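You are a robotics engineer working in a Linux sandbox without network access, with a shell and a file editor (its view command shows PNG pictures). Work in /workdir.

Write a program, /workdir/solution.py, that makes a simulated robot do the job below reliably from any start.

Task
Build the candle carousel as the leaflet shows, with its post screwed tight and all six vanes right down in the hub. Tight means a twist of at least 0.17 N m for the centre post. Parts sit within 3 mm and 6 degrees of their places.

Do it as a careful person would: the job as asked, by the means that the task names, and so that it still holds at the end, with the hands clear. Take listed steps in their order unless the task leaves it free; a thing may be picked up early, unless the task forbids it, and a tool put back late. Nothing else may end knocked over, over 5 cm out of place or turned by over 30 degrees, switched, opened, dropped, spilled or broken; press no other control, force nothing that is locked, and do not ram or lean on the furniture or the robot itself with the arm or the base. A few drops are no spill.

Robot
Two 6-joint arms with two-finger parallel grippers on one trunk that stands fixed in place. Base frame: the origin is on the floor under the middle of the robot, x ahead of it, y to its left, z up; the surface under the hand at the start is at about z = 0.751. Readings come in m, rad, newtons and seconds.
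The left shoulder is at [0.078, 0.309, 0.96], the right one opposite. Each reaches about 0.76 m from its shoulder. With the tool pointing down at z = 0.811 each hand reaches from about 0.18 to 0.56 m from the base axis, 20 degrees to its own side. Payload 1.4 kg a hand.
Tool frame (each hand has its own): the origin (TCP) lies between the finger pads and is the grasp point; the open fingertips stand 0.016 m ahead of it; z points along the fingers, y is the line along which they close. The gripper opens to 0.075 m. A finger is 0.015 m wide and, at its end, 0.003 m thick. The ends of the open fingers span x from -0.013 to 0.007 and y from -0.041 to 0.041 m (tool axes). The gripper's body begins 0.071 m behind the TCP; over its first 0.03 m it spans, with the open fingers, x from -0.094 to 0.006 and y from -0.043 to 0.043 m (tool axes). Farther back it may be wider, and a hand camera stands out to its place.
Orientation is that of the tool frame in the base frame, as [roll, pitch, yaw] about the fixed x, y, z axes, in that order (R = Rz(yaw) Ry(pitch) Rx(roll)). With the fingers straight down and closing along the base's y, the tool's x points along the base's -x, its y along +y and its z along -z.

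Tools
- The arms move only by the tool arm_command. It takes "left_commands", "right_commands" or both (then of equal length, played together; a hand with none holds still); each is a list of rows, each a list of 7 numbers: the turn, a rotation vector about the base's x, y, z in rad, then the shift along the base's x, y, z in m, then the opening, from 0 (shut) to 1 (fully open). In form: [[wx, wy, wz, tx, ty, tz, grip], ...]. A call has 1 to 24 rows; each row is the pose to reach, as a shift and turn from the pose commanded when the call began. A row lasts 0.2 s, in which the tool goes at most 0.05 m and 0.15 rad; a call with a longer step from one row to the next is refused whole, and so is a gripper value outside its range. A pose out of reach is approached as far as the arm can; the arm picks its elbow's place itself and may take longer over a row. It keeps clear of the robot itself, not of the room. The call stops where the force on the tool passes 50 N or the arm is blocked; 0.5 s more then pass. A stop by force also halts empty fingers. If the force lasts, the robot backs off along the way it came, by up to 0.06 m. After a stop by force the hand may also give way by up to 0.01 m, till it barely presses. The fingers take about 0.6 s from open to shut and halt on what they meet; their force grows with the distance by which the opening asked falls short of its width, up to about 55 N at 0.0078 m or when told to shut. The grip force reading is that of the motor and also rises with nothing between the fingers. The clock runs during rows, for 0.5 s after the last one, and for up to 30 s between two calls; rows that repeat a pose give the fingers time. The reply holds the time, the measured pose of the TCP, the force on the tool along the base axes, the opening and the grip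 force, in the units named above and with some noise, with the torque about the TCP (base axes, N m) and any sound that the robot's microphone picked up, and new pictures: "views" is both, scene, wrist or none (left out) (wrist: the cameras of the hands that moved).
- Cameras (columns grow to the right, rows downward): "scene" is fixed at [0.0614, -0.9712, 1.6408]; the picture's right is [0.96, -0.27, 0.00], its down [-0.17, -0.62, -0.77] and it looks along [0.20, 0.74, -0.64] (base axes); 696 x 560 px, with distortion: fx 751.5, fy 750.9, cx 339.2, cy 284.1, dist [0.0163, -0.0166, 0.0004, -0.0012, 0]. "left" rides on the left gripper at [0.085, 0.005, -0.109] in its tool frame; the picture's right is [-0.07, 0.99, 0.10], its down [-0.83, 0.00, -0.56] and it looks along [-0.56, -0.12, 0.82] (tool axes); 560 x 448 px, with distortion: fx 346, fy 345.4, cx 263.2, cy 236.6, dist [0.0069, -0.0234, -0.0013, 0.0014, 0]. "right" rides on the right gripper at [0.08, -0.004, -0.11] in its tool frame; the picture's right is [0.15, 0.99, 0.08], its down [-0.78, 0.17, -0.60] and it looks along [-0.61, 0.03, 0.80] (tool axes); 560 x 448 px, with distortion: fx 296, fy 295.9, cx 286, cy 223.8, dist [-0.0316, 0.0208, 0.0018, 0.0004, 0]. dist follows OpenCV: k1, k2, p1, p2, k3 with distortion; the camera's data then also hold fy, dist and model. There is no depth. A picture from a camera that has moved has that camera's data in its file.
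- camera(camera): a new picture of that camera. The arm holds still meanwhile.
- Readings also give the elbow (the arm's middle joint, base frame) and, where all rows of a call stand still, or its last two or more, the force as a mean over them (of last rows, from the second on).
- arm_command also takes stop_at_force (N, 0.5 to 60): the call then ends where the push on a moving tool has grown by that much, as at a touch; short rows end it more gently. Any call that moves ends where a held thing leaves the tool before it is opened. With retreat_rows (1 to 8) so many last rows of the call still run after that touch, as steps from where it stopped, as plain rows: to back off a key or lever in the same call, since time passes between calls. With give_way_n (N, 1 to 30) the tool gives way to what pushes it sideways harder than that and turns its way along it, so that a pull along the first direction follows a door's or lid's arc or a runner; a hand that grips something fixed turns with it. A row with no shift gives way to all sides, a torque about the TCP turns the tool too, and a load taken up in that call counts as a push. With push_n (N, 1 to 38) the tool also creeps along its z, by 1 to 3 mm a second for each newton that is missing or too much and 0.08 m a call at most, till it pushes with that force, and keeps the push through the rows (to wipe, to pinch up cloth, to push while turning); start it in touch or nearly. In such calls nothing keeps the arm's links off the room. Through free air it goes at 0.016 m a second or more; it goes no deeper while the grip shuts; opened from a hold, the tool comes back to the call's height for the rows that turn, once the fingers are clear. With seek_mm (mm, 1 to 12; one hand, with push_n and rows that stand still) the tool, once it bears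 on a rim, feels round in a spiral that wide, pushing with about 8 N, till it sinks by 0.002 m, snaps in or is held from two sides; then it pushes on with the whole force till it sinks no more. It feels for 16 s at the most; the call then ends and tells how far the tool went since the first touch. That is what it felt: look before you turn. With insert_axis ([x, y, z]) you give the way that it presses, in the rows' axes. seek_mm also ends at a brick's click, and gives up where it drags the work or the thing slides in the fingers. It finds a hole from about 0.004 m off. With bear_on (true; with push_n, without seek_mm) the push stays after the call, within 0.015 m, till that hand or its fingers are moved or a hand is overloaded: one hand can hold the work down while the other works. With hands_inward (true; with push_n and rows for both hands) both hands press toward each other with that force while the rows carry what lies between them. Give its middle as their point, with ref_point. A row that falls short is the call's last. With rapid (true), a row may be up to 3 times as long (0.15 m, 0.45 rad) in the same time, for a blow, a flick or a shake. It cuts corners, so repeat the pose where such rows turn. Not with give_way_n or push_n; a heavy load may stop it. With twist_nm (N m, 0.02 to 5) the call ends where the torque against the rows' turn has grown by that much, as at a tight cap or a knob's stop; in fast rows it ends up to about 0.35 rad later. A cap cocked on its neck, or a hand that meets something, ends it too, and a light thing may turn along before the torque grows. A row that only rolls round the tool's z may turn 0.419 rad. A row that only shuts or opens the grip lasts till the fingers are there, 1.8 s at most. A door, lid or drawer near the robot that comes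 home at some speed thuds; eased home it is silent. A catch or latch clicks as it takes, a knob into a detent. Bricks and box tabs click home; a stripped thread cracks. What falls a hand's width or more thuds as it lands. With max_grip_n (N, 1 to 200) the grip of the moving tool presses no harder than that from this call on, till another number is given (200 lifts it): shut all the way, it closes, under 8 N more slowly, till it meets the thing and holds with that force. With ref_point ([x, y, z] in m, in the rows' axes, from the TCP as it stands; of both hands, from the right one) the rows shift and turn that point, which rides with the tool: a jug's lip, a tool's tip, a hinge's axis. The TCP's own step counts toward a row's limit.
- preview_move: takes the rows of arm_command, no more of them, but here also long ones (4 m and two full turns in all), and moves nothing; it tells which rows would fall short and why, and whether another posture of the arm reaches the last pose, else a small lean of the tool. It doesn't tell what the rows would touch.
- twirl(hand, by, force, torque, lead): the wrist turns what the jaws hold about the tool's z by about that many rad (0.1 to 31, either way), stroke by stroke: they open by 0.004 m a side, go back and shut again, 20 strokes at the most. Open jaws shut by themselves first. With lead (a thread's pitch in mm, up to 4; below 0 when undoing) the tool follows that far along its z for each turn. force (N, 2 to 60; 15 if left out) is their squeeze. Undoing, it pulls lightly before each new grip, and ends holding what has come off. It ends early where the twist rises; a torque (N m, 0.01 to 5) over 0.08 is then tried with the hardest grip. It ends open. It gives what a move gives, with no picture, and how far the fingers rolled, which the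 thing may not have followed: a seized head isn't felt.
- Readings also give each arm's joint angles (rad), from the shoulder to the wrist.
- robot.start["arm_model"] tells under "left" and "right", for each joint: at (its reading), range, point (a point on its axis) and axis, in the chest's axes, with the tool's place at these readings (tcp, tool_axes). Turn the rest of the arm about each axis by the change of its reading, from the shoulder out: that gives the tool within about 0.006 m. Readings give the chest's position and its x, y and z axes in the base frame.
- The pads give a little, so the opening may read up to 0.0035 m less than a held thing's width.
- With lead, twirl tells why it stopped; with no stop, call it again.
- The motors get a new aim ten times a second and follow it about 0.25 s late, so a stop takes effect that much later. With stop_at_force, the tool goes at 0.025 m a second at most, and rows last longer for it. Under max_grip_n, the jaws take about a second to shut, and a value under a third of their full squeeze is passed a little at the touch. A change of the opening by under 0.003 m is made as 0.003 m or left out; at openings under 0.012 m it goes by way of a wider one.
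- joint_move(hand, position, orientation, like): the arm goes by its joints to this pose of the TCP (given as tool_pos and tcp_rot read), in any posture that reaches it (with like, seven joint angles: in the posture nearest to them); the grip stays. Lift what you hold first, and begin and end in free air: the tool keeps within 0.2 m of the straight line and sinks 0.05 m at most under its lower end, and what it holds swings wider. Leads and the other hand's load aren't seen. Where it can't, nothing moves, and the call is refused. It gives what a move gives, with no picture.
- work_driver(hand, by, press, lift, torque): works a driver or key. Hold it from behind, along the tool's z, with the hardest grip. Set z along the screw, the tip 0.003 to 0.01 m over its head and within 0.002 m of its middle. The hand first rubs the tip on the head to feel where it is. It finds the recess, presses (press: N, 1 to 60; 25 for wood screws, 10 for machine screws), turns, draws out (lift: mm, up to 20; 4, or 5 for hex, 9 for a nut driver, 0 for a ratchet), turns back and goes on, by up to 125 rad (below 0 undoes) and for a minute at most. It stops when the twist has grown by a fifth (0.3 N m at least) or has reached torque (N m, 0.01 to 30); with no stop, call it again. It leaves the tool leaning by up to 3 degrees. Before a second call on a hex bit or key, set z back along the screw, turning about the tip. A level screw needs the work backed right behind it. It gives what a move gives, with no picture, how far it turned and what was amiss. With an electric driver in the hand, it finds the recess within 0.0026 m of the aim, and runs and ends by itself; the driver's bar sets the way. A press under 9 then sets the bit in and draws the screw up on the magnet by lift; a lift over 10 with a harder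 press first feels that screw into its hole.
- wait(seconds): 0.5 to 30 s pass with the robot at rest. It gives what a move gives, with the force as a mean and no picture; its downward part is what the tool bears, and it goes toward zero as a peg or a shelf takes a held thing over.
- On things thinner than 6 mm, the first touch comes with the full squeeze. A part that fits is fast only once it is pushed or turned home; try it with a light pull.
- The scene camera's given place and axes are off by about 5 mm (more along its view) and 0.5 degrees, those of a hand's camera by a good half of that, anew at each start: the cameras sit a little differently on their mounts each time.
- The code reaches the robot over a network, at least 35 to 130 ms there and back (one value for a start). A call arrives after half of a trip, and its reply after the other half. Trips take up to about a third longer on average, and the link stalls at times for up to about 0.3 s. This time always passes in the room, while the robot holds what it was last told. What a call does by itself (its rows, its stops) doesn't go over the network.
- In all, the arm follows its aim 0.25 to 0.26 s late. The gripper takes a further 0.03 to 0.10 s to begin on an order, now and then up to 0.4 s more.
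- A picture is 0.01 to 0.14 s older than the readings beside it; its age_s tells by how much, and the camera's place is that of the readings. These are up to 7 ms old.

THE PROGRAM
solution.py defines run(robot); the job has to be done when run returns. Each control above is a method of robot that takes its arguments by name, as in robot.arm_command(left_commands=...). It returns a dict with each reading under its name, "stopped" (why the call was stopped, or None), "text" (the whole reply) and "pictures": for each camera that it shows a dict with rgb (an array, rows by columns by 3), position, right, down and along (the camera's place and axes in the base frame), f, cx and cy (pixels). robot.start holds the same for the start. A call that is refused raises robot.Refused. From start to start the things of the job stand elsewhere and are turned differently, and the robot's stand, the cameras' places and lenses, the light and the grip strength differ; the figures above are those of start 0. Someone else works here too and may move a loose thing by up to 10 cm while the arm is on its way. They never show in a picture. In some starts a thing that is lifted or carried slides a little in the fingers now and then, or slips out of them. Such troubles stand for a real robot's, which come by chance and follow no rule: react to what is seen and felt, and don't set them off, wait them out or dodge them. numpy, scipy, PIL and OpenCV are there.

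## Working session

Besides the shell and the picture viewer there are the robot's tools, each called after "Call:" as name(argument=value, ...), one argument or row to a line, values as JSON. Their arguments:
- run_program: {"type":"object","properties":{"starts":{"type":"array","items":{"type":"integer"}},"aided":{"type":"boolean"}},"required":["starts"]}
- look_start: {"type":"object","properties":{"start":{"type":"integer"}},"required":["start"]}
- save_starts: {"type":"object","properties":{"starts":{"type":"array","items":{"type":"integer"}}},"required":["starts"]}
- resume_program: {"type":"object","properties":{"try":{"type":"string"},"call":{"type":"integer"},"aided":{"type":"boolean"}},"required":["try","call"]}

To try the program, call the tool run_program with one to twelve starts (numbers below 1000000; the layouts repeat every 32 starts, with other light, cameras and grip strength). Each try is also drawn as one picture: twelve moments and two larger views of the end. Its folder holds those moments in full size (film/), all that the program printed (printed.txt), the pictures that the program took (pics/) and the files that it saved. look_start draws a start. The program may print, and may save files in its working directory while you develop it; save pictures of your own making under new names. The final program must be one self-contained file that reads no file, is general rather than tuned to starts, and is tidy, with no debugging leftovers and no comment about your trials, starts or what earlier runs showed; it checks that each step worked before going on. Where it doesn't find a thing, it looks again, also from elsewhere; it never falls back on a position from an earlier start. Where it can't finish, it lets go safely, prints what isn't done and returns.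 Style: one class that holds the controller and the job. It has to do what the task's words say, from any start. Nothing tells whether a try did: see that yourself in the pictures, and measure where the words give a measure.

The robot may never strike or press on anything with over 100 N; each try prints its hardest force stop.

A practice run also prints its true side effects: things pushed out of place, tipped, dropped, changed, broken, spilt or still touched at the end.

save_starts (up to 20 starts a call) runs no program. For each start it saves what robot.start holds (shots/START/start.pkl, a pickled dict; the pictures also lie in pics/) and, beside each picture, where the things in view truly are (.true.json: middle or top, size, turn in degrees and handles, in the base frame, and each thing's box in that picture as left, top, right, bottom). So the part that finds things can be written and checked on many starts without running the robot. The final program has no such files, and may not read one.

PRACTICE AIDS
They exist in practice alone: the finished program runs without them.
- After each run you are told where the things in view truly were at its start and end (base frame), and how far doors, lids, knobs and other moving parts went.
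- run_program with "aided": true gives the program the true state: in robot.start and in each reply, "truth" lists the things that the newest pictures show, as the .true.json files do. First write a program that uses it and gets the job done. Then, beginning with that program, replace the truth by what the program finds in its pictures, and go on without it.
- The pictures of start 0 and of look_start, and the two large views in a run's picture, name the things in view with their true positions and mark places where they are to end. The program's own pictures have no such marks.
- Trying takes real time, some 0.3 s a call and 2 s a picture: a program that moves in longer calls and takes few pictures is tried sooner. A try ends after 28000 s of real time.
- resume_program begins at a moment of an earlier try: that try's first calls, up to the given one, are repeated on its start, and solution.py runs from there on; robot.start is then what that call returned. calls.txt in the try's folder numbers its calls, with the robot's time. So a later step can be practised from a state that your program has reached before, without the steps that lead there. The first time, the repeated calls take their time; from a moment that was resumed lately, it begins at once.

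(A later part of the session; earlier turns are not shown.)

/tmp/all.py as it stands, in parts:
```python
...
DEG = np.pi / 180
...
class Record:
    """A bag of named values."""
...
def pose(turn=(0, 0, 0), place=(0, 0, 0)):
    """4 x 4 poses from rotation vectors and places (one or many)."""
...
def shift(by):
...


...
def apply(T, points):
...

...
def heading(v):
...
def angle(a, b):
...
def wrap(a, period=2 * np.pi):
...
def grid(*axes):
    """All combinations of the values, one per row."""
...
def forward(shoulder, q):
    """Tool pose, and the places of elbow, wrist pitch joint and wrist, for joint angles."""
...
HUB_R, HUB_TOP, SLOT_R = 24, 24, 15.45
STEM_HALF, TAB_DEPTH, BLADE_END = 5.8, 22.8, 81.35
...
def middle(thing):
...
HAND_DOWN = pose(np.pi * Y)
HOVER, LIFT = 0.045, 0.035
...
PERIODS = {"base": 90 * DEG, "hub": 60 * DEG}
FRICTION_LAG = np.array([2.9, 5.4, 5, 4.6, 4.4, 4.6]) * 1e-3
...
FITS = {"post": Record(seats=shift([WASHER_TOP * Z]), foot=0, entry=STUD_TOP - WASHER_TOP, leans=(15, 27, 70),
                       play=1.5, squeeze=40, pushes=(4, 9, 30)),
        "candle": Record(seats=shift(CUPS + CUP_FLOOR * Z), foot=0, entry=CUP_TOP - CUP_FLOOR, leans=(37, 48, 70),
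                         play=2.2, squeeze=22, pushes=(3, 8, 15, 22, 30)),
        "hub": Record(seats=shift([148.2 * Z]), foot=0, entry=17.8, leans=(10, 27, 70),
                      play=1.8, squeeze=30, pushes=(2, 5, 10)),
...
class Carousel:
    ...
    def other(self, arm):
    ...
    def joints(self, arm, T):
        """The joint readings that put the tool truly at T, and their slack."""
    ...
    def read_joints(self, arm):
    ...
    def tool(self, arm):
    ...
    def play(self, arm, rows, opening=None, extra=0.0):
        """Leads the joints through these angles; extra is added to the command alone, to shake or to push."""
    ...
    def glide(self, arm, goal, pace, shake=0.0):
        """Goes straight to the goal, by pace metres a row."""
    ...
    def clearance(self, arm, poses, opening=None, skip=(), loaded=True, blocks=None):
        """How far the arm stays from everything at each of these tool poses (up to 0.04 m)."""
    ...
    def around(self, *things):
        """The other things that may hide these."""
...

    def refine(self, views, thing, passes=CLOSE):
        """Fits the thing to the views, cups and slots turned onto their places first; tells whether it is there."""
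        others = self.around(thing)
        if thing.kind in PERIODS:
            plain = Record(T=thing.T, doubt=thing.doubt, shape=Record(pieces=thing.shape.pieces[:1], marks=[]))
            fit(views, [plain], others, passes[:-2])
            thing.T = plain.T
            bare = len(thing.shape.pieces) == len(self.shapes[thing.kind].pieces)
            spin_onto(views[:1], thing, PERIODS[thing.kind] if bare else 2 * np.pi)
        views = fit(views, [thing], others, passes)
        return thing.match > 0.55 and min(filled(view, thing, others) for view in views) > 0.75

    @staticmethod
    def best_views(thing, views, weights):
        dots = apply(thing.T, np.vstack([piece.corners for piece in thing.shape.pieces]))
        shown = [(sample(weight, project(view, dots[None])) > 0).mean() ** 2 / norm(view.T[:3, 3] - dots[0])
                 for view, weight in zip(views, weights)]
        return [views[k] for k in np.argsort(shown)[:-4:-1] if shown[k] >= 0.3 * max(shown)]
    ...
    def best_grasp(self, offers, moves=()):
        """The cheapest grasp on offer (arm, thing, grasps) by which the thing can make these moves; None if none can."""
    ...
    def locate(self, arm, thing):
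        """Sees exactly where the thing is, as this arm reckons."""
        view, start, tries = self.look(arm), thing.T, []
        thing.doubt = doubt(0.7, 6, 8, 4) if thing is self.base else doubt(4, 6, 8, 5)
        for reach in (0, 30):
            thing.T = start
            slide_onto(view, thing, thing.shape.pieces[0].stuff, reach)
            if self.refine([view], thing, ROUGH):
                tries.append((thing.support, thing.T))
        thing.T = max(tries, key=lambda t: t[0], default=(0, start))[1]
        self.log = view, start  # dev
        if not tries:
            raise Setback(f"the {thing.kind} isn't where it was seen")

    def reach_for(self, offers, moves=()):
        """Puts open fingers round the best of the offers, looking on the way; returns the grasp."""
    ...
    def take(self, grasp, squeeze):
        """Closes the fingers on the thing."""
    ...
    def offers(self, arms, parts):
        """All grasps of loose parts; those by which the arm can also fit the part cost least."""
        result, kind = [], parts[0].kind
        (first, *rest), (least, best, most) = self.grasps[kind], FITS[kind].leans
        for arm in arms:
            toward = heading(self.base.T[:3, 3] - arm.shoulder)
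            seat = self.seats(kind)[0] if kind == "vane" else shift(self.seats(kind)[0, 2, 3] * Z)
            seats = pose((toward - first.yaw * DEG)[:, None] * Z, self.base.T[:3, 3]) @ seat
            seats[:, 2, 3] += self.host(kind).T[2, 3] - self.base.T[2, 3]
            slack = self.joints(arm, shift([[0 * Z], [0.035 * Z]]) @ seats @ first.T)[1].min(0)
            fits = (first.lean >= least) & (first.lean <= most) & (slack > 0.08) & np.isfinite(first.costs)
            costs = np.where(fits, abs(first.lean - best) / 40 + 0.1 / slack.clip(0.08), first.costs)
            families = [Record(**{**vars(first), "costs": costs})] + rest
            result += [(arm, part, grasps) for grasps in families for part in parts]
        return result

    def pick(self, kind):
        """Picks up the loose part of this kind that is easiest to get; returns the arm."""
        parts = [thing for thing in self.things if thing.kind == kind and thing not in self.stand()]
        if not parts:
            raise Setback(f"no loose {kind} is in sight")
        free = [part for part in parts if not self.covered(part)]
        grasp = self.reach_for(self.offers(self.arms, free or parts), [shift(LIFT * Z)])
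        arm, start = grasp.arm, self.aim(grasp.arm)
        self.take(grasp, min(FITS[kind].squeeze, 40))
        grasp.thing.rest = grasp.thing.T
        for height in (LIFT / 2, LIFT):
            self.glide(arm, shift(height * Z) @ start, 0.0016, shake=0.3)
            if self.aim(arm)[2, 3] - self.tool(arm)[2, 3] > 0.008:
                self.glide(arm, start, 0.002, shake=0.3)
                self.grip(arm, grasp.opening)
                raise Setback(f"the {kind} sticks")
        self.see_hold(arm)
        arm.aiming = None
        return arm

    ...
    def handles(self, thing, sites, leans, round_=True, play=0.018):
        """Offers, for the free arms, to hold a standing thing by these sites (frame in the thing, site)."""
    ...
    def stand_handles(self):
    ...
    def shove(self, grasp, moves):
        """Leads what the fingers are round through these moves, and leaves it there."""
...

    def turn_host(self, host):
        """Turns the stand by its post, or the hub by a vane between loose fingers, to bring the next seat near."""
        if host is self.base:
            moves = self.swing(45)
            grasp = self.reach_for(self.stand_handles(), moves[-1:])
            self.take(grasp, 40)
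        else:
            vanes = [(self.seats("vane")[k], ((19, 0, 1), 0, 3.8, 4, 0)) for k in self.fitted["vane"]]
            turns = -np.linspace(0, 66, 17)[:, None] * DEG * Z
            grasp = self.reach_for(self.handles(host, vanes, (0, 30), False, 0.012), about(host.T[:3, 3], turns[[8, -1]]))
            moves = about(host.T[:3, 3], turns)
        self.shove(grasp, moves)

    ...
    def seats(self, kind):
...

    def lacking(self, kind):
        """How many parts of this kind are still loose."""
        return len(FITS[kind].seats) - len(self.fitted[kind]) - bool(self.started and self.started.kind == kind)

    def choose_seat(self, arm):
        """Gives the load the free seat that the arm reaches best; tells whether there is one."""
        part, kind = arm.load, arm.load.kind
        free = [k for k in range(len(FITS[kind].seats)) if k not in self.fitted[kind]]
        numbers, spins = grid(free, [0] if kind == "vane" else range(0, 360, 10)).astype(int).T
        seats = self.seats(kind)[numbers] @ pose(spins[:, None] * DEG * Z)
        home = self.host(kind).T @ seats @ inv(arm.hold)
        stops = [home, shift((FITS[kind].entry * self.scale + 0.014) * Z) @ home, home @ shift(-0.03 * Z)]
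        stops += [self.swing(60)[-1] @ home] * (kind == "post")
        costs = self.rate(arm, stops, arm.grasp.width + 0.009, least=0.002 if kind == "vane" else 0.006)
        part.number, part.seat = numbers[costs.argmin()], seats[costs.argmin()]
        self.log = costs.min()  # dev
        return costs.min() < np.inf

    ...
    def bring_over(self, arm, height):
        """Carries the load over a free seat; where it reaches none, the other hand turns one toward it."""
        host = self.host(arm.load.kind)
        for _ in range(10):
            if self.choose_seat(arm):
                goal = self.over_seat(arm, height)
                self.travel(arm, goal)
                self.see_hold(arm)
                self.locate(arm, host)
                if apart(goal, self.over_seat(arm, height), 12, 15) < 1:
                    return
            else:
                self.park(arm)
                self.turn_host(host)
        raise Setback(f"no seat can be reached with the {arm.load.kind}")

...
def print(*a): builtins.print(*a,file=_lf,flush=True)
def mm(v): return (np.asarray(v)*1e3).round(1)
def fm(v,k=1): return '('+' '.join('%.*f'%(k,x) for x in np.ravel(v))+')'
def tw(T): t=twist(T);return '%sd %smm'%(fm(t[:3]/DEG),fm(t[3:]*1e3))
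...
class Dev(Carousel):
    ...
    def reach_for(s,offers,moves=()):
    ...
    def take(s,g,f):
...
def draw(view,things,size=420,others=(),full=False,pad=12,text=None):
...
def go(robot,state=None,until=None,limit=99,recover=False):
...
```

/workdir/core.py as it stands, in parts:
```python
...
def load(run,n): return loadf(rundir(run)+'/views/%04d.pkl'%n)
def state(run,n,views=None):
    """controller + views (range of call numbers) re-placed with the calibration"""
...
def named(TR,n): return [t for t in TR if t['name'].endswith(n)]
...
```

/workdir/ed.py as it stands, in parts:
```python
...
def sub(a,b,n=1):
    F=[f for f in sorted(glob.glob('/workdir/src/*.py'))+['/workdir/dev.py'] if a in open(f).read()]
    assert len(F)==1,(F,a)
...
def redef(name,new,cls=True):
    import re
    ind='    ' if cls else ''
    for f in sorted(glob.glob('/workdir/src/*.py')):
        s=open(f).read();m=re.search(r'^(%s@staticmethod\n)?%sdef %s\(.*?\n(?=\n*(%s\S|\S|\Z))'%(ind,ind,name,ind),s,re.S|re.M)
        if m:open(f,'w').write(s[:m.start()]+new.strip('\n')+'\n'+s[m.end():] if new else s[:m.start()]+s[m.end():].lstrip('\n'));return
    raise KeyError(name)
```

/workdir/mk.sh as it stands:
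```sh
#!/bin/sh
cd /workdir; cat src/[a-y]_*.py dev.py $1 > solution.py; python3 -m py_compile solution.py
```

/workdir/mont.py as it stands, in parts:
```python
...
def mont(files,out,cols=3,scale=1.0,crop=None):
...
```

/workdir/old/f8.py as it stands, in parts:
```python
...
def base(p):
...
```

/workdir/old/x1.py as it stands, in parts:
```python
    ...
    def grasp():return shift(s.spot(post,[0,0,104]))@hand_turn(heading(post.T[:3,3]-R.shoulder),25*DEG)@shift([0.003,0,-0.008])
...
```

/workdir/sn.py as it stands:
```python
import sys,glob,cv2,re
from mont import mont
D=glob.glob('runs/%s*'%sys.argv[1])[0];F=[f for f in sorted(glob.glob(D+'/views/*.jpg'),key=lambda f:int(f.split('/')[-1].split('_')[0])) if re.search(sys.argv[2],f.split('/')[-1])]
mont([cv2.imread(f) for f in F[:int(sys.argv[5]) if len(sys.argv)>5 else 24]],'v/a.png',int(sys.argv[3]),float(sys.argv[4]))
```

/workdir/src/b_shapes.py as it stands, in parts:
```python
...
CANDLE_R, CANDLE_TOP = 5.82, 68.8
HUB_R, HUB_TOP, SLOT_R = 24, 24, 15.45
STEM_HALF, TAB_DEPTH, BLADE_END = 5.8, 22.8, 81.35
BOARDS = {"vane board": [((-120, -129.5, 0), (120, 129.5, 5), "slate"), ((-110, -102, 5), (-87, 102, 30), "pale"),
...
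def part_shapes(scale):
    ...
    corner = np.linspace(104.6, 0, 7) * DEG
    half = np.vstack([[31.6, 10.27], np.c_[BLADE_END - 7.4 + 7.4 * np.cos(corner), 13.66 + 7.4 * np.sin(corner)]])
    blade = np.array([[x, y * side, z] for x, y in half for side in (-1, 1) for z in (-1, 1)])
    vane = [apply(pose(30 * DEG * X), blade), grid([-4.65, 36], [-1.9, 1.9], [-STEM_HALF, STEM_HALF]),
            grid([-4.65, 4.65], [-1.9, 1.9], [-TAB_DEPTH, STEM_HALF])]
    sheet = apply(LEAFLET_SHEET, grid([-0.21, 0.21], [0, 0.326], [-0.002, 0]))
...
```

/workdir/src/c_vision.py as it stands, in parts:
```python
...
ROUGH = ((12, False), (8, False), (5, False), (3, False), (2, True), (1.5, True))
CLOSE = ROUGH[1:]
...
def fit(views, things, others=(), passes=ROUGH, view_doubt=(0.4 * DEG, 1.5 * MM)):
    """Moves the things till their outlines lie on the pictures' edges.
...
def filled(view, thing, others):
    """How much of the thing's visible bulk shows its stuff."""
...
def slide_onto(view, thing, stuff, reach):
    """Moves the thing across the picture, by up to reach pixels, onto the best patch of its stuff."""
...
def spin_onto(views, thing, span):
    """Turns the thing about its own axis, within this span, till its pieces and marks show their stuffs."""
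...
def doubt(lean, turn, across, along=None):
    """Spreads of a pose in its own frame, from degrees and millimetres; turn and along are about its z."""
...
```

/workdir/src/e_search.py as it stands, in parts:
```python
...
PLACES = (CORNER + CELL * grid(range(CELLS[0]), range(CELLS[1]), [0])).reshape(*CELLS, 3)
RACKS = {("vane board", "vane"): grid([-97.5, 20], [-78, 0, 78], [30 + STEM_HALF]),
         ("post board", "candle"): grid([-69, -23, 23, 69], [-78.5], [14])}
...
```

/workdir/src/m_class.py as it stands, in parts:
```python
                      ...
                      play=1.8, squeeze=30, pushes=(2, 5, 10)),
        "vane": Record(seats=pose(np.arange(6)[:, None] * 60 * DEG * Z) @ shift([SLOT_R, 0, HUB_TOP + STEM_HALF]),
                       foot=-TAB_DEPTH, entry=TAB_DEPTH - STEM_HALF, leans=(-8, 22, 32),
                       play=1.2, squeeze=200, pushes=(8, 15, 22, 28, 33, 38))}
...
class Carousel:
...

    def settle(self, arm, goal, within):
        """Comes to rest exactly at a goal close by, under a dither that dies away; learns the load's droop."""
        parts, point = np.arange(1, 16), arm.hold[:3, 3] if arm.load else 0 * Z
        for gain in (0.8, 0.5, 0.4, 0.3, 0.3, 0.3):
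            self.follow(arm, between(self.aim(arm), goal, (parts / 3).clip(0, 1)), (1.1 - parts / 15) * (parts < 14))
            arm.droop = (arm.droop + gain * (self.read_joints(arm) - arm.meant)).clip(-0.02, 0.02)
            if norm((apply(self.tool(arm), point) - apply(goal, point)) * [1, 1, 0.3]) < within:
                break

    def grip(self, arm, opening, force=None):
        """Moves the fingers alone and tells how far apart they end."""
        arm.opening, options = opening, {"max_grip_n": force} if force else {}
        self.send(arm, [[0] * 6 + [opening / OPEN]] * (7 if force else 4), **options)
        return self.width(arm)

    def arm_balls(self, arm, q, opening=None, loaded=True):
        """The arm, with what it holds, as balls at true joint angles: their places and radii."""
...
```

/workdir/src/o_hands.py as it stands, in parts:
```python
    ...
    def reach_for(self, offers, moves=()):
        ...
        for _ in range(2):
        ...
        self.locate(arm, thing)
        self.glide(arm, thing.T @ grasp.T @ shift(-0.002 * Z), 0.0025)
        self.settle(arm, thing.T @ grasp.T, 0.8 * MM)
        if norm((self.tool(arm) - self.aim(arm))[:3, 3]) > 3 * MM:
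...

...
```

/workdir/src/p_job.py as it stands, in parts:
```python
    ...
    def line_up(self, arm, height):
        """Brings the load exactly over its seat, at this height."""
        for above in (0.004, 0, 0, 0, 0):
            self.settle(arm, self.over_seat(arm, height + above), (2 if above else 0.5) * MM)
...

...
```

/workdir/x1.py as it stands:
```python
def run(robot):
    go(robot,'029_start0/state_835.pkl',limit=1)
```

```bash
cd /workdir && cat > /tmp/e.py <<'E'
import sys;sys.path.insert(0,'/workdir')
from ed import *
redef('settle','''
    def settle(self, arm, goal, within):
        """Comes to rest exactly at a goal close by: backs off and comes again, learning how the joints droop."""
        back, point = goal @ shift(-0.005 * Z), 0 * Z
        if arm.load:
            back, point = shift(0.005 * Z) @ goal, arm.hold[:3, 3]
        q, behind = self.joints(arm, np.array([goal, back]))[0]
        sides = np.where(behind - q < -0.001, -1, 1)
        behind = q + sides * abs(behind - q).clip(0.007)
        for gain in (0.7, 0.5, 0.4, 0.3, 0.3, 0.3, 0.3, 0.3):
            rows = np.vstack([np.linspace(arm.meant, behind, 4)[1:], np.linspace(behind, q, 8)])
            self.play(arm, rows, extra=np.repeat([0.7, -1], [4, 7])[:, None] * sides * FRICTION_LAG)
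            if norm((apply(self.tool(arm), point) - apply(goal, point)) * [1, 1, 0.4]) < within:
                break
            arm.droop = (arm.droop + gain * (self.read_joints(arm) - arm.meant)).clip(-0.02, 0.02)
''')
sub("        self.glide(arm, thing.T @ grasp.T @ shift(-0.002 * Z), 0.0025)\n","        self.glide(arm, thing.T @ grasp.T @ shift(-0.01 * Z), 0.003)\n")
sub("STEM_HALF, TAB_DEPTH, BLADE_END = 5.8, 22.8, 81.35","STEM_HALF, TAB_DEPTH, BLADE_END = 5.9, 23.4, 81.7")
sub("HUB_R, HUB_TOP, SLOT_R = 24, 24, 15.45","HUB_R, HUB_TOP, SLOT_R, SLOT_DEPTH = 24, 24.1, 15.35, 15.8")
sub("[[31.6, 10.27], np.c_[BLADE_END - 7.4 + 7.4 * np.cos(corner), 13.66","[[31.1, 10.2], np.c_[BLADE_END - 7.4 + 7.4 * np.cos(corner), 13.75")
sub("for z in (-1, 1)])","for z in (-0.7, 0.7)])")
sub("grid([-4.65, 36]","grid([-4.6, 36]");sub("grid([-4.65, 4.65]","grid([-4.6, 4.6]")
sub("shift([SLOT_R, 0, HUB_TOP + STEM_HALF])","shift([SLOT_R, 0, HUB_TOP - SLOT_DEPTH + TAB_DEPTH])")
sub("entry=TAB_DEPTH - STEM_HALF","entry=SLOT_DEPTH")
sub("[30 + STEM_HALF]","[30 - SLOT_DEPTH + TAB_DEPTH]")
sub("for above in (0.004, 0, 0, 0, 0):","for above in (0.003, 0, 0, 0, 0):")
E
python3 /tmp/e.py && ./mk.sh x1.py
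```

```text
(no output)
```

Call:
resume_program(
  try="029_start0",
  call=835,
  aided=true,
)

```text
start 0: the program ran to its end; ended at 1548 s after 112 calls; force stops 0; side effects: carousel vane is still touched; picture: runs/032_start0/film.png
truly, at the start (base frame, m): carousel base middle [0.431, -0.03, 0.769], turned -178.0 degrees; thin red candle middle [0.345, -0.229, 0.808], turned 84.0 degrees; thin red candle middle [0.347, -0.281, 0.808], turned -5.0 degrees; thin red candle middle [0.349, -0.332, 0.808], turned -32.0 degrees; thin red candle middle [0.351, -0.384, 0.808], turned 1.0 degrees; vane hub middle [0.448, -0.176, 0.776], turned 145.0 degrees; wooden vane middle [0.27, 0.297, 0.764], turned -68.0 degrees; wooden vane middle [0.405, 0.321, 0.785], turned -86.0 degrees; wooden vane middle [0.542, 0.326, 0.764], turned 5.0 degrees; wooden vane middle [0.327, 0.183, 0.785], turned -86.0 degrees; wooden vane middle [0.415, 0.189, 0.785], turned -86.0 degrees; wooden vane middle [0.502, 0.196, 0.785], turned -86.0 degrees; centre post middle [0.493, -0.36, 0.844], turned -51.0 degrees; vane board middle [0.41, 0.253, 0.768], turned -86.0 degrees; carousel post board middle [0.435, -0.303, 0.766], turned -88.0 degrees; black bag middle [0.079, 0.782, 0.95], its own corners [[-0.045, 0.581, 0.949], [0.218, 0.592, 0.952], [0.202, 0.991, 0.949], [-0.061, 0.98, 0.949]], 100% lying open
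truly, at the end (base frame, m): carousel base middle [0.36, -0.02, 0.769], turned 166.0 degrees; thin red candle middle [0.387, -0.067, 0.812], turned -133.0 degrees; thin red candle middle [0.314, -0.048, 0.812], turned 111.0 degrees; thin red candle middle [0.333, 0.026, 0.812], turned -8.0 degrees; thin red candle middle [0.407, 0.006, 0.812], turned -163.0 degrees; vane hub middle [0.36, -0.02, 0.93], turned 164.0 degrees; wooden vane middle [0.27, 0.297, 0.764], turned -68.0 degrees; wooden vane middle [0.306, -0.002, 0.982], turned 165.0 degrees; wooden vane middle [0.327, 0.183, 0.785], turned -86.0 degrees; wooden vane middle [0.418, -0.036, 0.942], turned -15.0 degrees; wooden vane middle [0.346, 0.039, 0.941], turned 104.0 degrees; centre post middle [0.36, -0.02, 0.856], turned -118.0 degrees; carousel post board middle [0.436, -0.303, 0.766], turned -88.0 degrees; vane board middle [0.41, 0.253, 0.768], turned -86.0 degrees; carousel leaflet middle [0.686, -0.064, 0.884], turned -87.0 degrees
```

```bash
cd /workdir && ./lg | cut -c1-130
```

```text
== 032_start0
#835 t1366 CHECKPOINT install vane
#837 t1371  locate vane (0.4 -0.2 0.1)d (0.2 3.4 2.6)mm m0.77 err(-10 18 0) tilt 2/2 dyaw 2
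#839 t1373  locate vane (-0.1 1.0 -0.5)d (2.1 0.1 -0.2)mm m0.75 err(-10 16 -1) tilt 3/2 dyaw 1
#841 t1377 grasp left vane cost 2.1 final w4 lean 23 slack 0.73 lag(-0.1 0.2 0.2) F(-1 1 0) w21.8
#845 t1385  held (0.4 0.0 0.3)d (-0.2 -0.1 -0.1)mm m0.80 lag(-0.4 0.4 -0.9) F(-0 -0 0) w3.1
#845 t1385 seat 0 cost 1.5
#847 t1389  held (-0.3 -0.2 -0.6)d (0.3 0.1 0.2)mm m0.90 lag(1.0 -0.3 -4.6) F(1 -2 1) w3.1
#848 t1389  locate hub (0.0 0.3 0.0)d (0.6 2.1 0.2)mm m0.87 err(4 12 -2) tilt 1/0
#851 t1392   meas vane h24.8 (4.6 -2.3) (-0.3 -2.3 -0.6) m0.90 0.88 lag(0.9 -0.3 -4.7) F(0 0 0) w3.1 B(360 -20) 166 0 P165
#854 t1396   meas vane h26.9 (-0.7 0.8) (-0.1 0.1 0.1) m0.88 0.88 lag(-0.5 0.8 2.9) F(0 -0 0) w3.1 B(360 -20) 166 0 P165
#858 t1401   meas vane h20.2 (-0.1 0.3) (0.1 0.0 -0.4) m0.96 0.86 lag(0.3 -0.0 0.5) F(2 -2 1) w3.1 B(360 -20) 166 0 P165
#861 t1405   meas vane h17.4 (0.4 -0.4) (-0.9 -2.4 0.7) m0.96 0.82 lag(0.7 -0.2 3.8) F(0 -1 0) w3.1 B(360 -20) 166 0 P165
#864 t1408   meas vane h17.4 (0.4 -0.4) (-1.1 -2.6 1.3) m0.93 0.82 lag(0.9 -0.0 3.6) F(0 1 1) w3.1 B(360 -20) 166 0 P164
#867 t1412   meas vane h14.7 (0.9 -0.2) (0.5 -1.9 0.5) m0.89 0.80 lag(0.5 -0.5 13.1) F(-1 0 10) w3.1 B(360 -20) 166 0 P164
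#870 t1417   meas vane h12.8 (1.5 -0.2) (-0.7 -1.8 0.7) m0.88 0.80 lag(0.3 -0.4 12.2) F(-2 2 16) w3.1 B(360 -20) 166 0 P163
#873 t1422   meas vane h-0.1 (1.2 -0.3) (-0.3 -0.6 0.1) m0.88 0.82 lag(0.4 -0.7 0.7) F(-1 0 20) w3.1 B(360 -20) 166 0 P163
#878 t1429   meas vane h-0.1 (0.6 -0.3) (-0.8 0.8 0.6) m0.87 0.83 lag(0.2 0.4 1.2) F(-0 1 0) w13.2 B(360 -20) 166 0 P163
#880 t1436 CHECKPOINT install vane
#882 t1440  locate vane (-0.9 1.4 0.5)d (-4.0 -3.1 -2.9)mm m1.00 err(-10 18 -5) tilt 3/2 dyaw 1
#884 t1442  locate vane (0.0 0.1 0.3)d (-1.6 0.4 0.5)mm m0.94 err(-9 20 -5) tilt 3/2 dyaw 2
#886 t1446 grasp left vane cost 2.1 final w4 lean 15 slack 0.19 lag(-0.3 0.5 0.1) F(-0 0 0) w22.1
#890 t1455  held (0.5 -0.3 -0.1)d (0.3 -0.2 -0.1)mm m0.89 lag(-0.1 1.3 0.2) F(-2 0 0) w3.1
#890 t1455 seat 2 cost 1.3
#893 t1461  held (-0.7 -0.5 -0.1)d (0.2 -0.1 0.0)mm m0.85 lag(0.9 1.9 2.4) F(-2 2 -2) w3.1
#894 t1461  locate hub (-0.4 0.3 0.6)d (-1.0 -1.7 -0.5)mm m0.26 err(2 10 -3) tilt 4/3
#897 t1466   meas vane h35.3 (2.7 -2.4) (-1.5 -0.4 -0.0) m0.86 0.87 lag(0.1 1.6 1.3) F(-1 1 -1) w3.1 B(360 -20) 166 0 P163
#900 t1469   meas vane h21.6 (-0.7 0.7) (0.4 -0.3 -0.3) m0.88 0.90 lag(-0.4 -0.6 -1.6) F(1 -1 1) w3.1 B(360 -20) 166 0 P163
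#905 t1477   meas vane h19.9 (0.1 -0.6) (0.1 -0.0 0.5) m0.88 0.88 lag(-0.1 -0.2 -0.7) F(1 -2 2) w3.1 B(360 -20) 166 0 P163
#908 t1480   meas vane h19.8 (-0.2 0.4) (0.0 0.1 -0.0) m0.87 0.88 lag(-0.0 -0.2 -0.0) F(2 -2 0) w3.1 B(360 -20) 166 0 P163
#911 t1485   meas vane h17.5 (-0.6 0.1) (0.5 -1.5 0.1) m0.86 0.88 lag(0.5 0.5 4.0) F(-0 1 2) w3.1 B(360 -20) 166 0 P163
#914 t1487   meas vane h17.6 (-0.6 0.1) (0.5 -1.5 0.1) m0.86 0.88 lag(0.5 0.7 3.9) F(0 0 2) w3.1 B(360 -20) 166 0 P163
#917 t1492   meas vane h14.4 (0.2 -0.2) (-0.3 -1.5 -0.2) m0.85 0.88 lag(-0.7 1.7 12.7) F(-1 -0 12) w3.1 B(360 -20) 166 0 P163
#920 t1497   meas vane h11.1 (0.3 -0.2) (-0.5 0.7 0.0) m0.89 0.88 lag(-0.3 1.7 11.2) F(-1 2 18) w3.1 B(360 -20) 166 0 P163
#923 t1502   meas vane h2.9 (0.4 -0.2) (-0.4 0.4 -0.2) m0.86 0.88 lag(-1.3 2.1 2.3) F(-1 1 22) w3.1 B(360 -20) 166 0 P164
#926 t1507   meas vane h-0.6 (0.3 -0.2) (-0.2 0.0 -0.2) m0.86 0.89 lag(-1.8 2.1 -4.8) F(-1 -0 24) w3.1 B(360 -20) 166 0 P164
#931 t1514   meas vane h-0.5 (0.3 -0.3) (-0.1 0.2 -0.3) m0.88 0.85 lag(-0.3 1.1 -1.1) F(0 -1 -1) w13.2 B(360 -20) 166 0 P164
#933 t1523 CHECKPOINT install vane
#935 t1526  locate vane (-0.7 2.1 0.6)d (-1.2 1.3 1.0)mm m0.88 err(-14 15 -4) tilt 3/2 dyaw 1
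#937 t1528  locate vane (0.1 -0.5 0.2)d (-0.4 -0.7 -0.2)mm m0.90 err(-15 16 -4) tilt 2/2 dyaw 2
#940 t1535 grasp left vane cost 2.2 final w4 lean 23 slack 0.45 lag(-0.3 -0.2 -0.2) F(-1 -1 0) w22.1
#944 t1543  held (0.1 -0.3 -0.0)d (-0.4 0.4 -0.0)mm m0.94 lag(0.6 -0.1 -0.4) F(-2 0 -0) w3.4
#944 t1543 seat 3 cost 1.2
#946 t1548  held (-0.2 0.1 0.1)d (-0.2 -0.1 -0.2)mm m0.93 lag(1.2 -0.2 3.0) F(-1 1 -2) w3.4
#947 t1548  locate hub (0.0 0.0 -0.0)d (0.0 -0.0 0.0)mm m0.13 err(3 11 -3) tilt 4/3
Setback: the hub isn't where it was seen.
#947 t1548    at install > start_part > bring_over > locate > locate
#947 t1548 CHECKPOINT setback
#947 t1548 END real 223 cpu 9 {'post': 1, 'candle': 4, 'hub': 1, 'vane': 2}
```

```bash
cd /workdir && export OMP_NUM_THREADS=1; cat > /tmp/t2.py <<'E'
import sys;sys.path.insert(0,'/workdir')
from core import *
s,_,_=state('032',947);ims=[]
for n in(894,947):
    v=load('032',n);s.things=v.things;h=[t for t in s.things if t.kind=='hub'][0];T0=h.T;ims.append(draw(v,[h],text='start'));h.doubt=doubt(4,6,8,5)
    for reach in(0,30):
        h.T=T0;slide_onto(v,h,'red',reach);print(tw(inv(T0)@h.T));r=s.refine([v],h,ROUGH);print(r,h.match,filled(v,h,s.around(h)),tw(inv(T0)@h.T));ims.append(draw(v,[h],text=str(reach)))
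mont(ims,'v/a.png',3,1)
E
python3 /tmp/t2.py
```

```text
(-0.0 0.0 -0.0)d (0.0 0.0 0.0)mm
True 0.8381294964028777 0.999999858714916 (-0.4 0.3 0.7)d (-1.0 -1.7 -0.5)mm
(-3.5 -1.8 -0.1)d (4.7 -9.7 10.2)mm
False 0.2535612535612536 0.999999749855917 (-2.7 -1.2 27.7)d (-0.5 -2.4 8.2)mm
(0.0 0.0 -0.0)d (0.0 -0.0 0.0)mm
False 0.5485148514851486 1.0 (-0.3 -0.5 119.8)d (-0.1 0.2 0.2)mm
(2.6 -4.9 3.1)d (11.9 14.9 13.7)mm
False 0.13268608414239483 0.3994136991954985 (1.5 4.1 -147.9)d (14.2 10.1 14.3)mm
```

View /workdir/v/a.png

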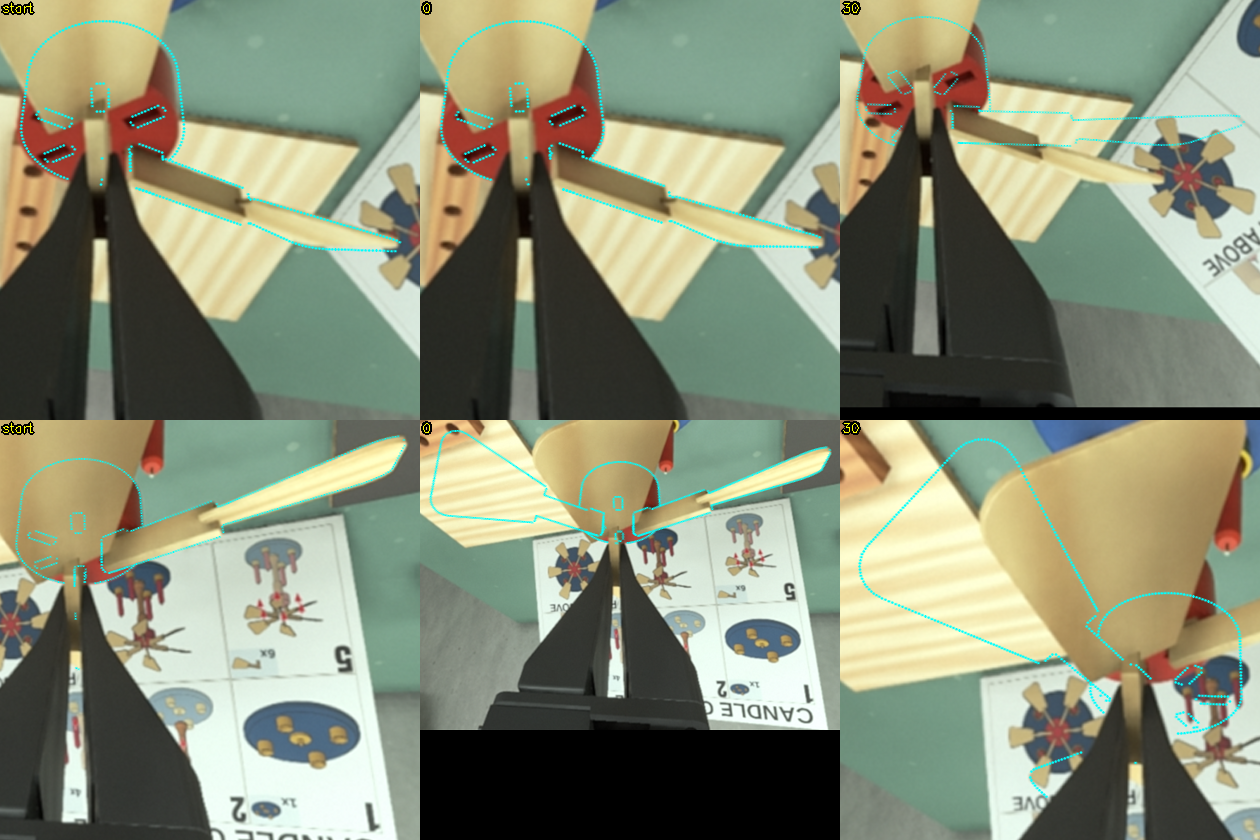

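```bash
cd /workdir && cat > /tmp/e.py <<'E'
import sys;sys.path.insert(0,'/workdir')
from ed import *
redef('refine','''
    def refine(self, views, thing, passes=CLOSE):
        """Fits the thing to the views, and tells whether it is there. Base and hub may have turned any amount."""
        others, starts, tries = self.around(thing), [thing.T], []
        if thing.kind in PERIODS:
            plain = Record(T=thing.T, doubt=thing.doubt, shape=Record(pieces=thing.shape.pieces[:1], marks=[]))
            fit(views, [plain], others, passes[:-2])
            period, plain.shape = PERIODS[thing.kind], thing.shape
            span = 2 * np.pi if self.fitted["vane" if thing.kind == "hub" else "candle"] else period
            spin_onto(views[:1], plain, span)
            starts += list(plain.T @ pose(np.arange(0, span - 0.01, period)[:, None] * Z))
        for thing.T in starts:
            fit(views, [thing], others, passes)
            tries.append(dict(vars(thing)))
        vars(thing).update(max(tries, key=lambda t: t["support"] - 10 * angle(t["T"][:3, 0], starts[0][:3, 0])))
        return thing.match > 0.55 and min(filled(view, thing, others) for view in views) > 0.75
''')
sub('''                tries.append((thing.support, thing.T))
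        thing.T = max(tries, key=lambda t: t[0], default=(0, start))[1]
''','''                tries.append(dict(vars(thing)))
        vars(thing).update(max(tries, key=lambda t: t["support"], default={"T": start}))
''')
sub("abs(first.lean - best) / 40 + 0.1 / slack.clip(0.08), first.costs)","abs(first.lean - best) / 40 + 0.1 / slack.clip(0.08), first.costs)\n            costs += 1.5 * (kind == \"vane\") * (first.yaw > 0)  # that way round, the blade hides the hub")
redef('turn_host','''
    def turn_stand(self):
        """Turns the stand by its post, to bring another cup within reach."""
        moves = self.swing(45)
        grasp = self.reach_for(self.stand_handles(), moves[-1:])
        self.take(grasp, 40)
        self.shove(grasp, moves)

    def askew(self, arm, poses):
        """How far these tool poses face off the heading in which vanes are fitted and watched best."""
        return wrap(heading(-poses[:, :3, 0]) - 0.6 * heading(self.base.T[:3, 3] - arm.shoulder))

    def turn_hub(self, arm, grasp, within):
        """Turns the hub, by a vane between loose fingers, till a free slot suits this arm with this grasp."""
        for _ in range(3):
            turns = self.askew(arm, self.hub.T @ self.seats("vane")[self.free_seats("vane")] @ grasp) / DEG
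            by = turns[abs(turns).argmin()]
            if abs(by) < within or not self.fitted["vane"]:
                break
            by = np.clip(by + np.sign(by) * within / 2 * (len(turns) > 1), -125, 125)
            stems = [(self.seats("vane")[k], ((18, 0, 1), 0, 3.8, 4, 0)) for k in self.fitted["vane"]]
            offers = self.handles(self.hub, stems, (0, 30), False, 0.013)
            moves = self.swing(by if self.best_grasp(offers, self.swing(by)[::-4]) else by / 2)
            self.shove(self.reach_for(offers, moves[::-4]), moves)
''')
sub('''    def lacking(self''','''    def free_seats(self, kind):
        return [k for k in range(len(FITS[kind].seats)) if k not in self.fitted[kind]]

    def lacking(self''')
sub("return len(FITS[kind].seats) - len(self.fitted[kind]) - bool","return len(self.free_seats(kind)) - bool")
sub('''        free = [k for k in range(len(FITS[kind].seats)) if k not in self.fitted[kind]]
        numbers, spins = grid(free,''','''        numbers, spins = grid(self.free_seats(kind),''')
sub('''else 0.006)
''','''else 0.006)
        costs += (kind == "vane") * abs(self.askew(arm, home))
''')
sub('''                self.turn_host(host)
''','''                if host is self.hub:
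                    self.turn_hub(arm, inv(arm.hold), 15)
                else:
                    self.turn_stand()
''')
sub('''        grasp = self.reach_for(self.offers(self.arms, free or parts), [shift(LIFT * Z)])
''','''        offers, moves = self.offers(self.arms, free or parts), [shift(LIFT * Z)]
        grasp = self.best_grasp(offers, moves)
        if grasp and kind == "vane":
            self.turn_hub(*((grasp.arm, grasp.T) if grasp.final else (self.other(grasp.arm), HAND_DOWN)), 62)
        grasp = self.reach_for(offers, moves)
''')
redef('parked','''
    @staticmethod
    def parked(arm):
        """Joint angles for waiting: drawn back, or with a load, high over the table."""
        swing, upper, elbow = (0.1, 0.4, 1.05) if arm.load else (0.45, -0.1, 1.75)
        return np.array([np.sign(arm.shoulder[1]) * swing, upper, elbow, 1.2, 0, 0])
''')
E
python3 /tmp/e.py && cat > x1.py <<'E'
def run(robot):
    go(robot,'032_start0/state_933.pkl',limit=2)
E
./mk.sh x1.py; python3 - <<'E'
from core import *
s,_,_=state('032',947)
for a in s.arms:print(tw(forward(a.shoulder,s.parked(a))[0]))
E
```

```text
(-7.6 151.7 1.9)d (491.4 343.3 1059.6)mm
(36.5 159.5 -5.4)d (302.8 -417.2 1020.3)mm
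```

Call:
resume_program(
  try="032_start0",
  call=933,
  aided=true,
)

```text
start 0: the program ran to its end; ended at 1657 s after 73 calls; force stops 0; side effects: none; picture: runs/033_start0/film.png
truly, at the start (base frame, m): carousel base middle [0.431, -0.03, 0.769], turned -178.0 degrees; thin red candle middle [0.345, -0.229, 0.808], turned 84.0 degrees; thin red candle middle [0.347, -0.281, 0.808], turned -5.0 degrees; thin red candle middle [0.349, -0.332, 0.808], turned -32.0 degrees; thin red candle middle [0.351, -0.384, 0.808], turned 1.0 degrees; vane hub middle [0.448, -0.176, 0.776], turned 145.0 degrees; wooden vane middle [0.27, 0.297, 0.764], turned -68.0 degrees; wooden vane middle [0.405, 0.321, 0.785], turned -86.0 degrees; wooden vane middle [0.542, 0.326, 0.764], turned 5.0 degrees; wooden vane middle [0.327, 0.183, 0.785], turned -86.0 degrees; wooden vane middle [0.415, 0.189, 0.785], turned -86.0 degrees; wooden vane middle [0.502, 0.196, 0.785], turned -86.0 degrees; centre post middle [0.493, -0.36, 0.844], turned -51.0 degrees; vane board middle [0.41, 0.253, 0.768], turned -86.0 degrees; carousel post board middle [0.435, -0.303, 0.766], turned -88.0 degrees; black bag middle [0.079, 0.782, 0.95], its own corners [[-0.045, 0.581, 0.949], [0.218, 0.592, 0.952], [0.202, 0.991, 0.949], [-0.061, 0.98, 0.949]], 100% lying open
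truly, at the end (base frame, m): carousel base middle [0.36, -0.02, 0.769], turned 166.0 degrees; thin red candle middle [0.387, -0.066, 0.812], turned -133.0 degrees; thin red candle middle [0.314, -0.048, 0.812], turned 111.0 degrees; thin red candle middle [0.332, 0.026, 0.812], turned -8.0 degrees; thin red candle middle [0.406, 0.006, 0.812], turned -163.0 degrees; vane hub middle [0.36, -0.02, 0.93], turned 164.0 degrees; wooden vane middle [0.302, -0.003, 0.941], turned 164.0 degrees; wooden vane middle [0.542, 0.326, 0.764], turned 5.0 degrees; wooden vane middle [0.52, -0.403, 0.776], turned -153.0 degrees; wooden vane middle [0.418, -0.036, 0.953], turned -16.0 degrees; wooden vane middle [0.345, 0.039, 0.941], turned 104.0 degrees; centre post middle [0.36, -0.02, 0.856], turned -117.0 degrees; carousel post board middle [0.436, -0.303, 0.766], turned -88.0 degrees; vane board middle [0.41, 0.253, 0.768], turned -86.0 degrees; carousel leaflet middle [0.686, -0.064, 0.884], turned -87.0 degrees; black bag middle [0.079, 0.782, 0.95], its own corners [[-0.045, 0.581, 0.949], [0.218, 0.592, 0.952], [0.202, 0.991, 0.949], [-0.061, 0.98, 0.949]], 100% lying open
```

```bash
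cd /workdir && ./lg | cut -c1-130
```

```text
== 033_start0
#933 t1523 CHECKPOINT install vane
#935 t1526  locate vane (-0.5 2.3 0.6)d (-0.9 1.1 1.4)mm m0.92 err(-14 15 -4) tilt 3/2 dyaw 1
#937 t1529  locate vane (0.1 -0.1 0.3)d (-1.7 -0.6 0.1)mm m0.88 err(-15 17 -3) tilt 3/2 dyaw 2
#941 t1538 grasp left vane cost 3.7 final w4 lean 23 slack 0.45 lag(-0.7 0.1 -0.2) F(0 0 -0) w22.1
#945 t1547  held (0.0 -0.6 -0.2)d (0.7 0.2 -0.5)mm m0.92 lag(0.1 -0.2 -0.4) F(-2 0 -0) w3.1
#945 t1547 seat 3 cost 1.5
#947 t1552  held (-0.3 -0.0 0.2)d (-0.2 -0.2 -0.3)mm m0.93 lag(0.8 -0.2 2.4) F(0 -2 0) w3.1
#948 t1552  locate hub (-0.1 -1.2 -0.7)d (-0.1 0.5 -0.2)mm m0.95 err(3 12 -3) tilt 4/3
#951 t1556   meas vane h35.6 (-2.0 0.5) (-0.3 -1.3 1.2) m0.91 0.78 lag(0.9 0.0 2.3) F(-0 -1 0) w3.1 B(360 -20) 166 0 P164
#954 t1559   meas vane h24.6 (-0.8 0.2) (0.2 -0.4 0.5) m0.88 0.71 lag(0.4 -0.6 0.9) F(0 0 0) w3.1 B(360 -20) 166 0 P164
#960 t1570   meas vane h19.6 (0.2 -0.3) (-0.2 0.4 0.0) m0.84 0.73 lag(0.1 0.1 0.0) F(-1 -0 0) w3.1 B(360 -20) 166 0 P164
#963 t1574   meas vane h17.2 (-0.3 0.6) (0.9 -1.3 0.2) m0.84 0.64 lag(0.5 0.5 3.7) F(-1 -1 2) w3.1 B(360 -20) 166 0 P164
#966 t1576   meas vane h17.2 (-0.3 0.6) (1.1 -1.4 0.1) m0.84 0.64 lag(0.1 0.2 3.6) F(-1 1 2) w3.1 B(360 -20) 166 0 P164
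#969 t1581   meas vane h12.7 (-0.3 0.5) (2.0 -0.5 -0.5) m0.87 0.71 lag(-2.2 0.2 11.4) F(-1 0 10) w3.1 B(360 -20) 166 0 P164
#972 t1586   meas vane h11.0 (0.0 -0.4) (1.1 1.1 -1.3) m0.87 0.69 lag(-1.8 0.8 10.5) F(-2 1 18) w3.1 B(360 -20) 166 0 P164
#975 t1591   meas vane h-0.1 (0.8 -0.4) (0.2 -1.3 0.1) m0.87 0.62 lag(-2.5 2.4 -1.6) F(-1 0 22) w3.1 B(360 -20) 166 0 P164
#980 t1598   meas vane h-0.5 (0.3 0.3) (0.2 -1.6 -0.2) m0.90 0.63 lag(0.4 0.2 -0.1) F(-0 1 -1) w13.2 B(360 -20) 166 0 P164
#982 t1606 CHECKPOINT install vane
#985 t1616  locate vane (-0.1 1.3 1.2)d (0.6 6.8 7.7)mm m0.96 err(-5 13 3) tilt 2/2 dyaw 2
#987 t1618  locate vane (-0.4 0.1 -0.2)d (1.3 2.8 -0.5)mm m0.97 err(-2 12 2) tilt 3/2 dyaw 2
#989 t1620  locate vane (0.1 0.2 0.1)d (-0.9 -1.7 -0.3)mm m0.90 err(-4 13 2) tilt 3/2 dyaw 2
#994 t1632 grasp right vane cost 3.9 final w4 lean 30 slack 0.18 lag(-0.0 -0.1 -0.5) F(-1 -0 1) w21.6
#998 t1640  held (-0.2 -0.9 -0.1)d (-0.8 -0.6 -0.3)mm m0.90 lag(-1.2 -0.9 -1.5) F(-2 -4 0) w3.1
#998 t1640 seat 4 cost 1.5
#1001 t1648  held (0.2 1.9 -0.0)d (-0.2 0.0 -0.1)mm m0.92 lag(1.4 0.1 -2.9) F(2 1 1) w3.1
#1002 t1648  locate hub (5.4 1.3 61.9)d (-2.2 0.5 -0.3)mm m0.62 err(1 11 -2) tilt 1/3
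#1002 t1648 seat 4 cost 2.6
#1004 t1652  held (-0.1 -0.0 -0.1)d (-0.0 0.1 -0.0)mm m0.90 lag(-1.9 -0.2 -0.2) F(-0 -1 0) w3.1
#1005 t1652  locate hub (0.0 0.0 -0.0)d (-0.0 0.0 0.0)mm m0.16 err(1 11 -2) tilt 1/3
Setback: the hub isn't where it was seen.
#1005 t1652    at install > start_part > bring_over > locate > locate
#1005 t1652 CHECKPOINT setback
  !#1006 arm_command heard: thud | stopped in row 17 (right hand): the held thing left the tool; the commanded pose is now the mea
Setback: stopped in row 17 (right hand): the held thing left the tool; the commanded pose is now the measured one.
#1006 t1657    at free_hands > park > travel > play > send
#1006 t1657 CHECKPOINT setback
#1006 t1657 END real 148 cpu 10 {'post': 1, 'candle': 4, 'hub': 1, 'vane': 3}
```

```bash
cd /workdir && export OMP_NUM_THREADS=1; python3 - <<'E'
from core import *
for n in(948,951,963,975,980,1002):
    print(n,[(t['centre'],t['tilt']) for t in named(load('033',n).truth,'vane') if t['centre'][2]>.9])
E
python3 sn.py 033 '0948|0950|0951|0962|0963|0979|0980|1002' 4 1
```

```text
948 [([0.305, -0.002, 0.981], 3), ([0.419, -0.035, 0.951], 5), ([0.345, 0.039, 0.941], 3)]
951 [([0.305, -0.002, 0.981], 3), ([0.419, -0.035, 0.951], 5), ([0.345, 0.039, 0.941], 3)]
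963 [([0.303, -0.001, 0.96], 3), ([0.418, -0.036, 0.952], 3), ([0.346, 0.039, 0.941], 2)]
975 [([0.301, -0.003, 0.94], 3), ([0.417, -0.036, 0.954], 1), ([0.344, 0.038, 0.942], 3)]
980 [([0.302, -0.003, 0.941], 3), ([0.418, -0.036, 0.953], 3), ([0.345, 0.039, 0.941], 3)]
1002 [([0.302, -0.003, 0.941], 3), ([0.317, -0.059, 0.975], 4), ([0.418, -0.036, 0.953], 3), ([0.345, 0.039, 0.941], 3)]
```

View /workdir/v/a.png

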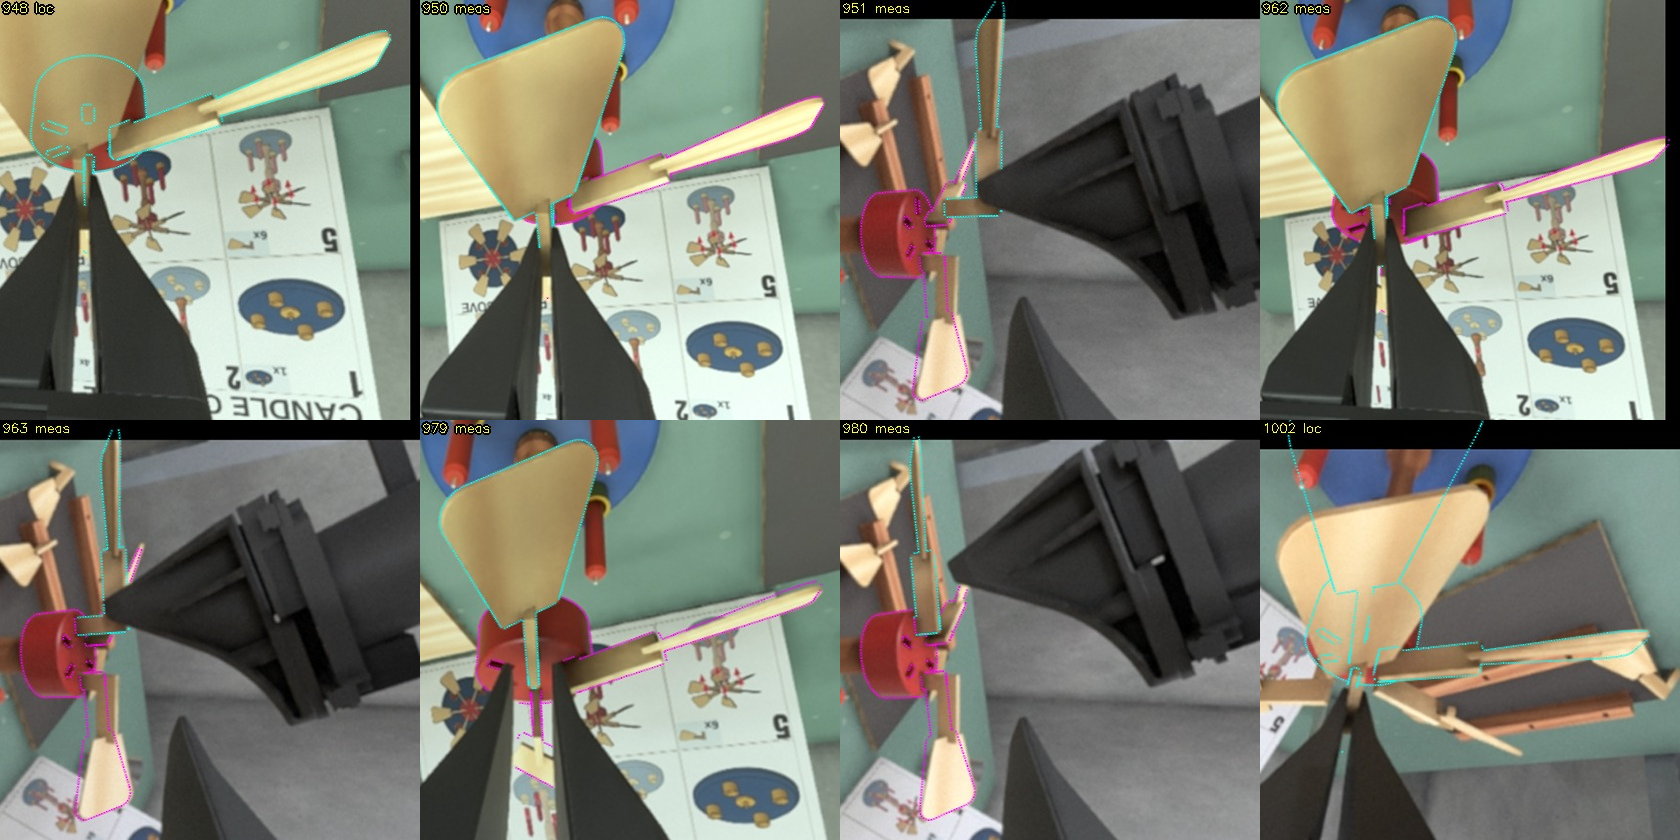

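```bash
cd /workdir && export OMP_NUM_THREADS=1; python3 - <<'E'
from core import *
s,_,_=state('033',933);L=s.left
for t in s.things:
    if t.kind!='vane':continue
    a,_,g=s.offers([L],[t])[0];k=np.flatnonzero((g.lean>=-8)&(g.lean<=32)&(g.yaw==0));P=t.T@g.T[k]
    print(fm(middle(t),2),'cost',g.costs[k],'slack',s.joints(L,P)[1]);print('   room',mm(s.clearance(L,P,g.opening)),mm(s.clearance(L,P@shift(-HOVER*Z),g.opening)),mm(s.clearance(L,P,g.opening,skip=[t])))
E
```

```text
(0.39 0.34 0.79) cost [8.    8.    8.    1.123 0.367 0.443] slack [0.609 0.54  0.469 0.394 0.314 0.225]
   room [  8.8   9.9   5.2 -10.3 -27.5 -46.2] [40.  40.  40.  33.3 14.2 -7. ] [  9.1   9.9   5.2 -10.3 -27.5 -46.2]
(0.31 0.20 0.79) cost [8.    8.    8.    1.123 0.367 0.443] slack [0.842 0.8   0.742 0.694 0.656 0.63 ]
   room [2.5 8.6 7.7 6.9 6.2 5.7] [25.5 35.5 40.  40.  38.6 34.5] [2.5 8.6 7.7 6.9 6.2 5.7]
(0.53 0.35 0.76) cost [8.    8.    8.    1.123 0.367 0.443] slack [-1.    -1.    -1.     0.09   0.284  0.42 ]
   room [ -9.7 -18.3 -18.8  -4.2   6.8   6.6] [-25.2 -12.1   6.3  -5.   -6.4  -4.5] [ -9.7 -18.3 -18.8  -4.2   6.8   6.6]
```

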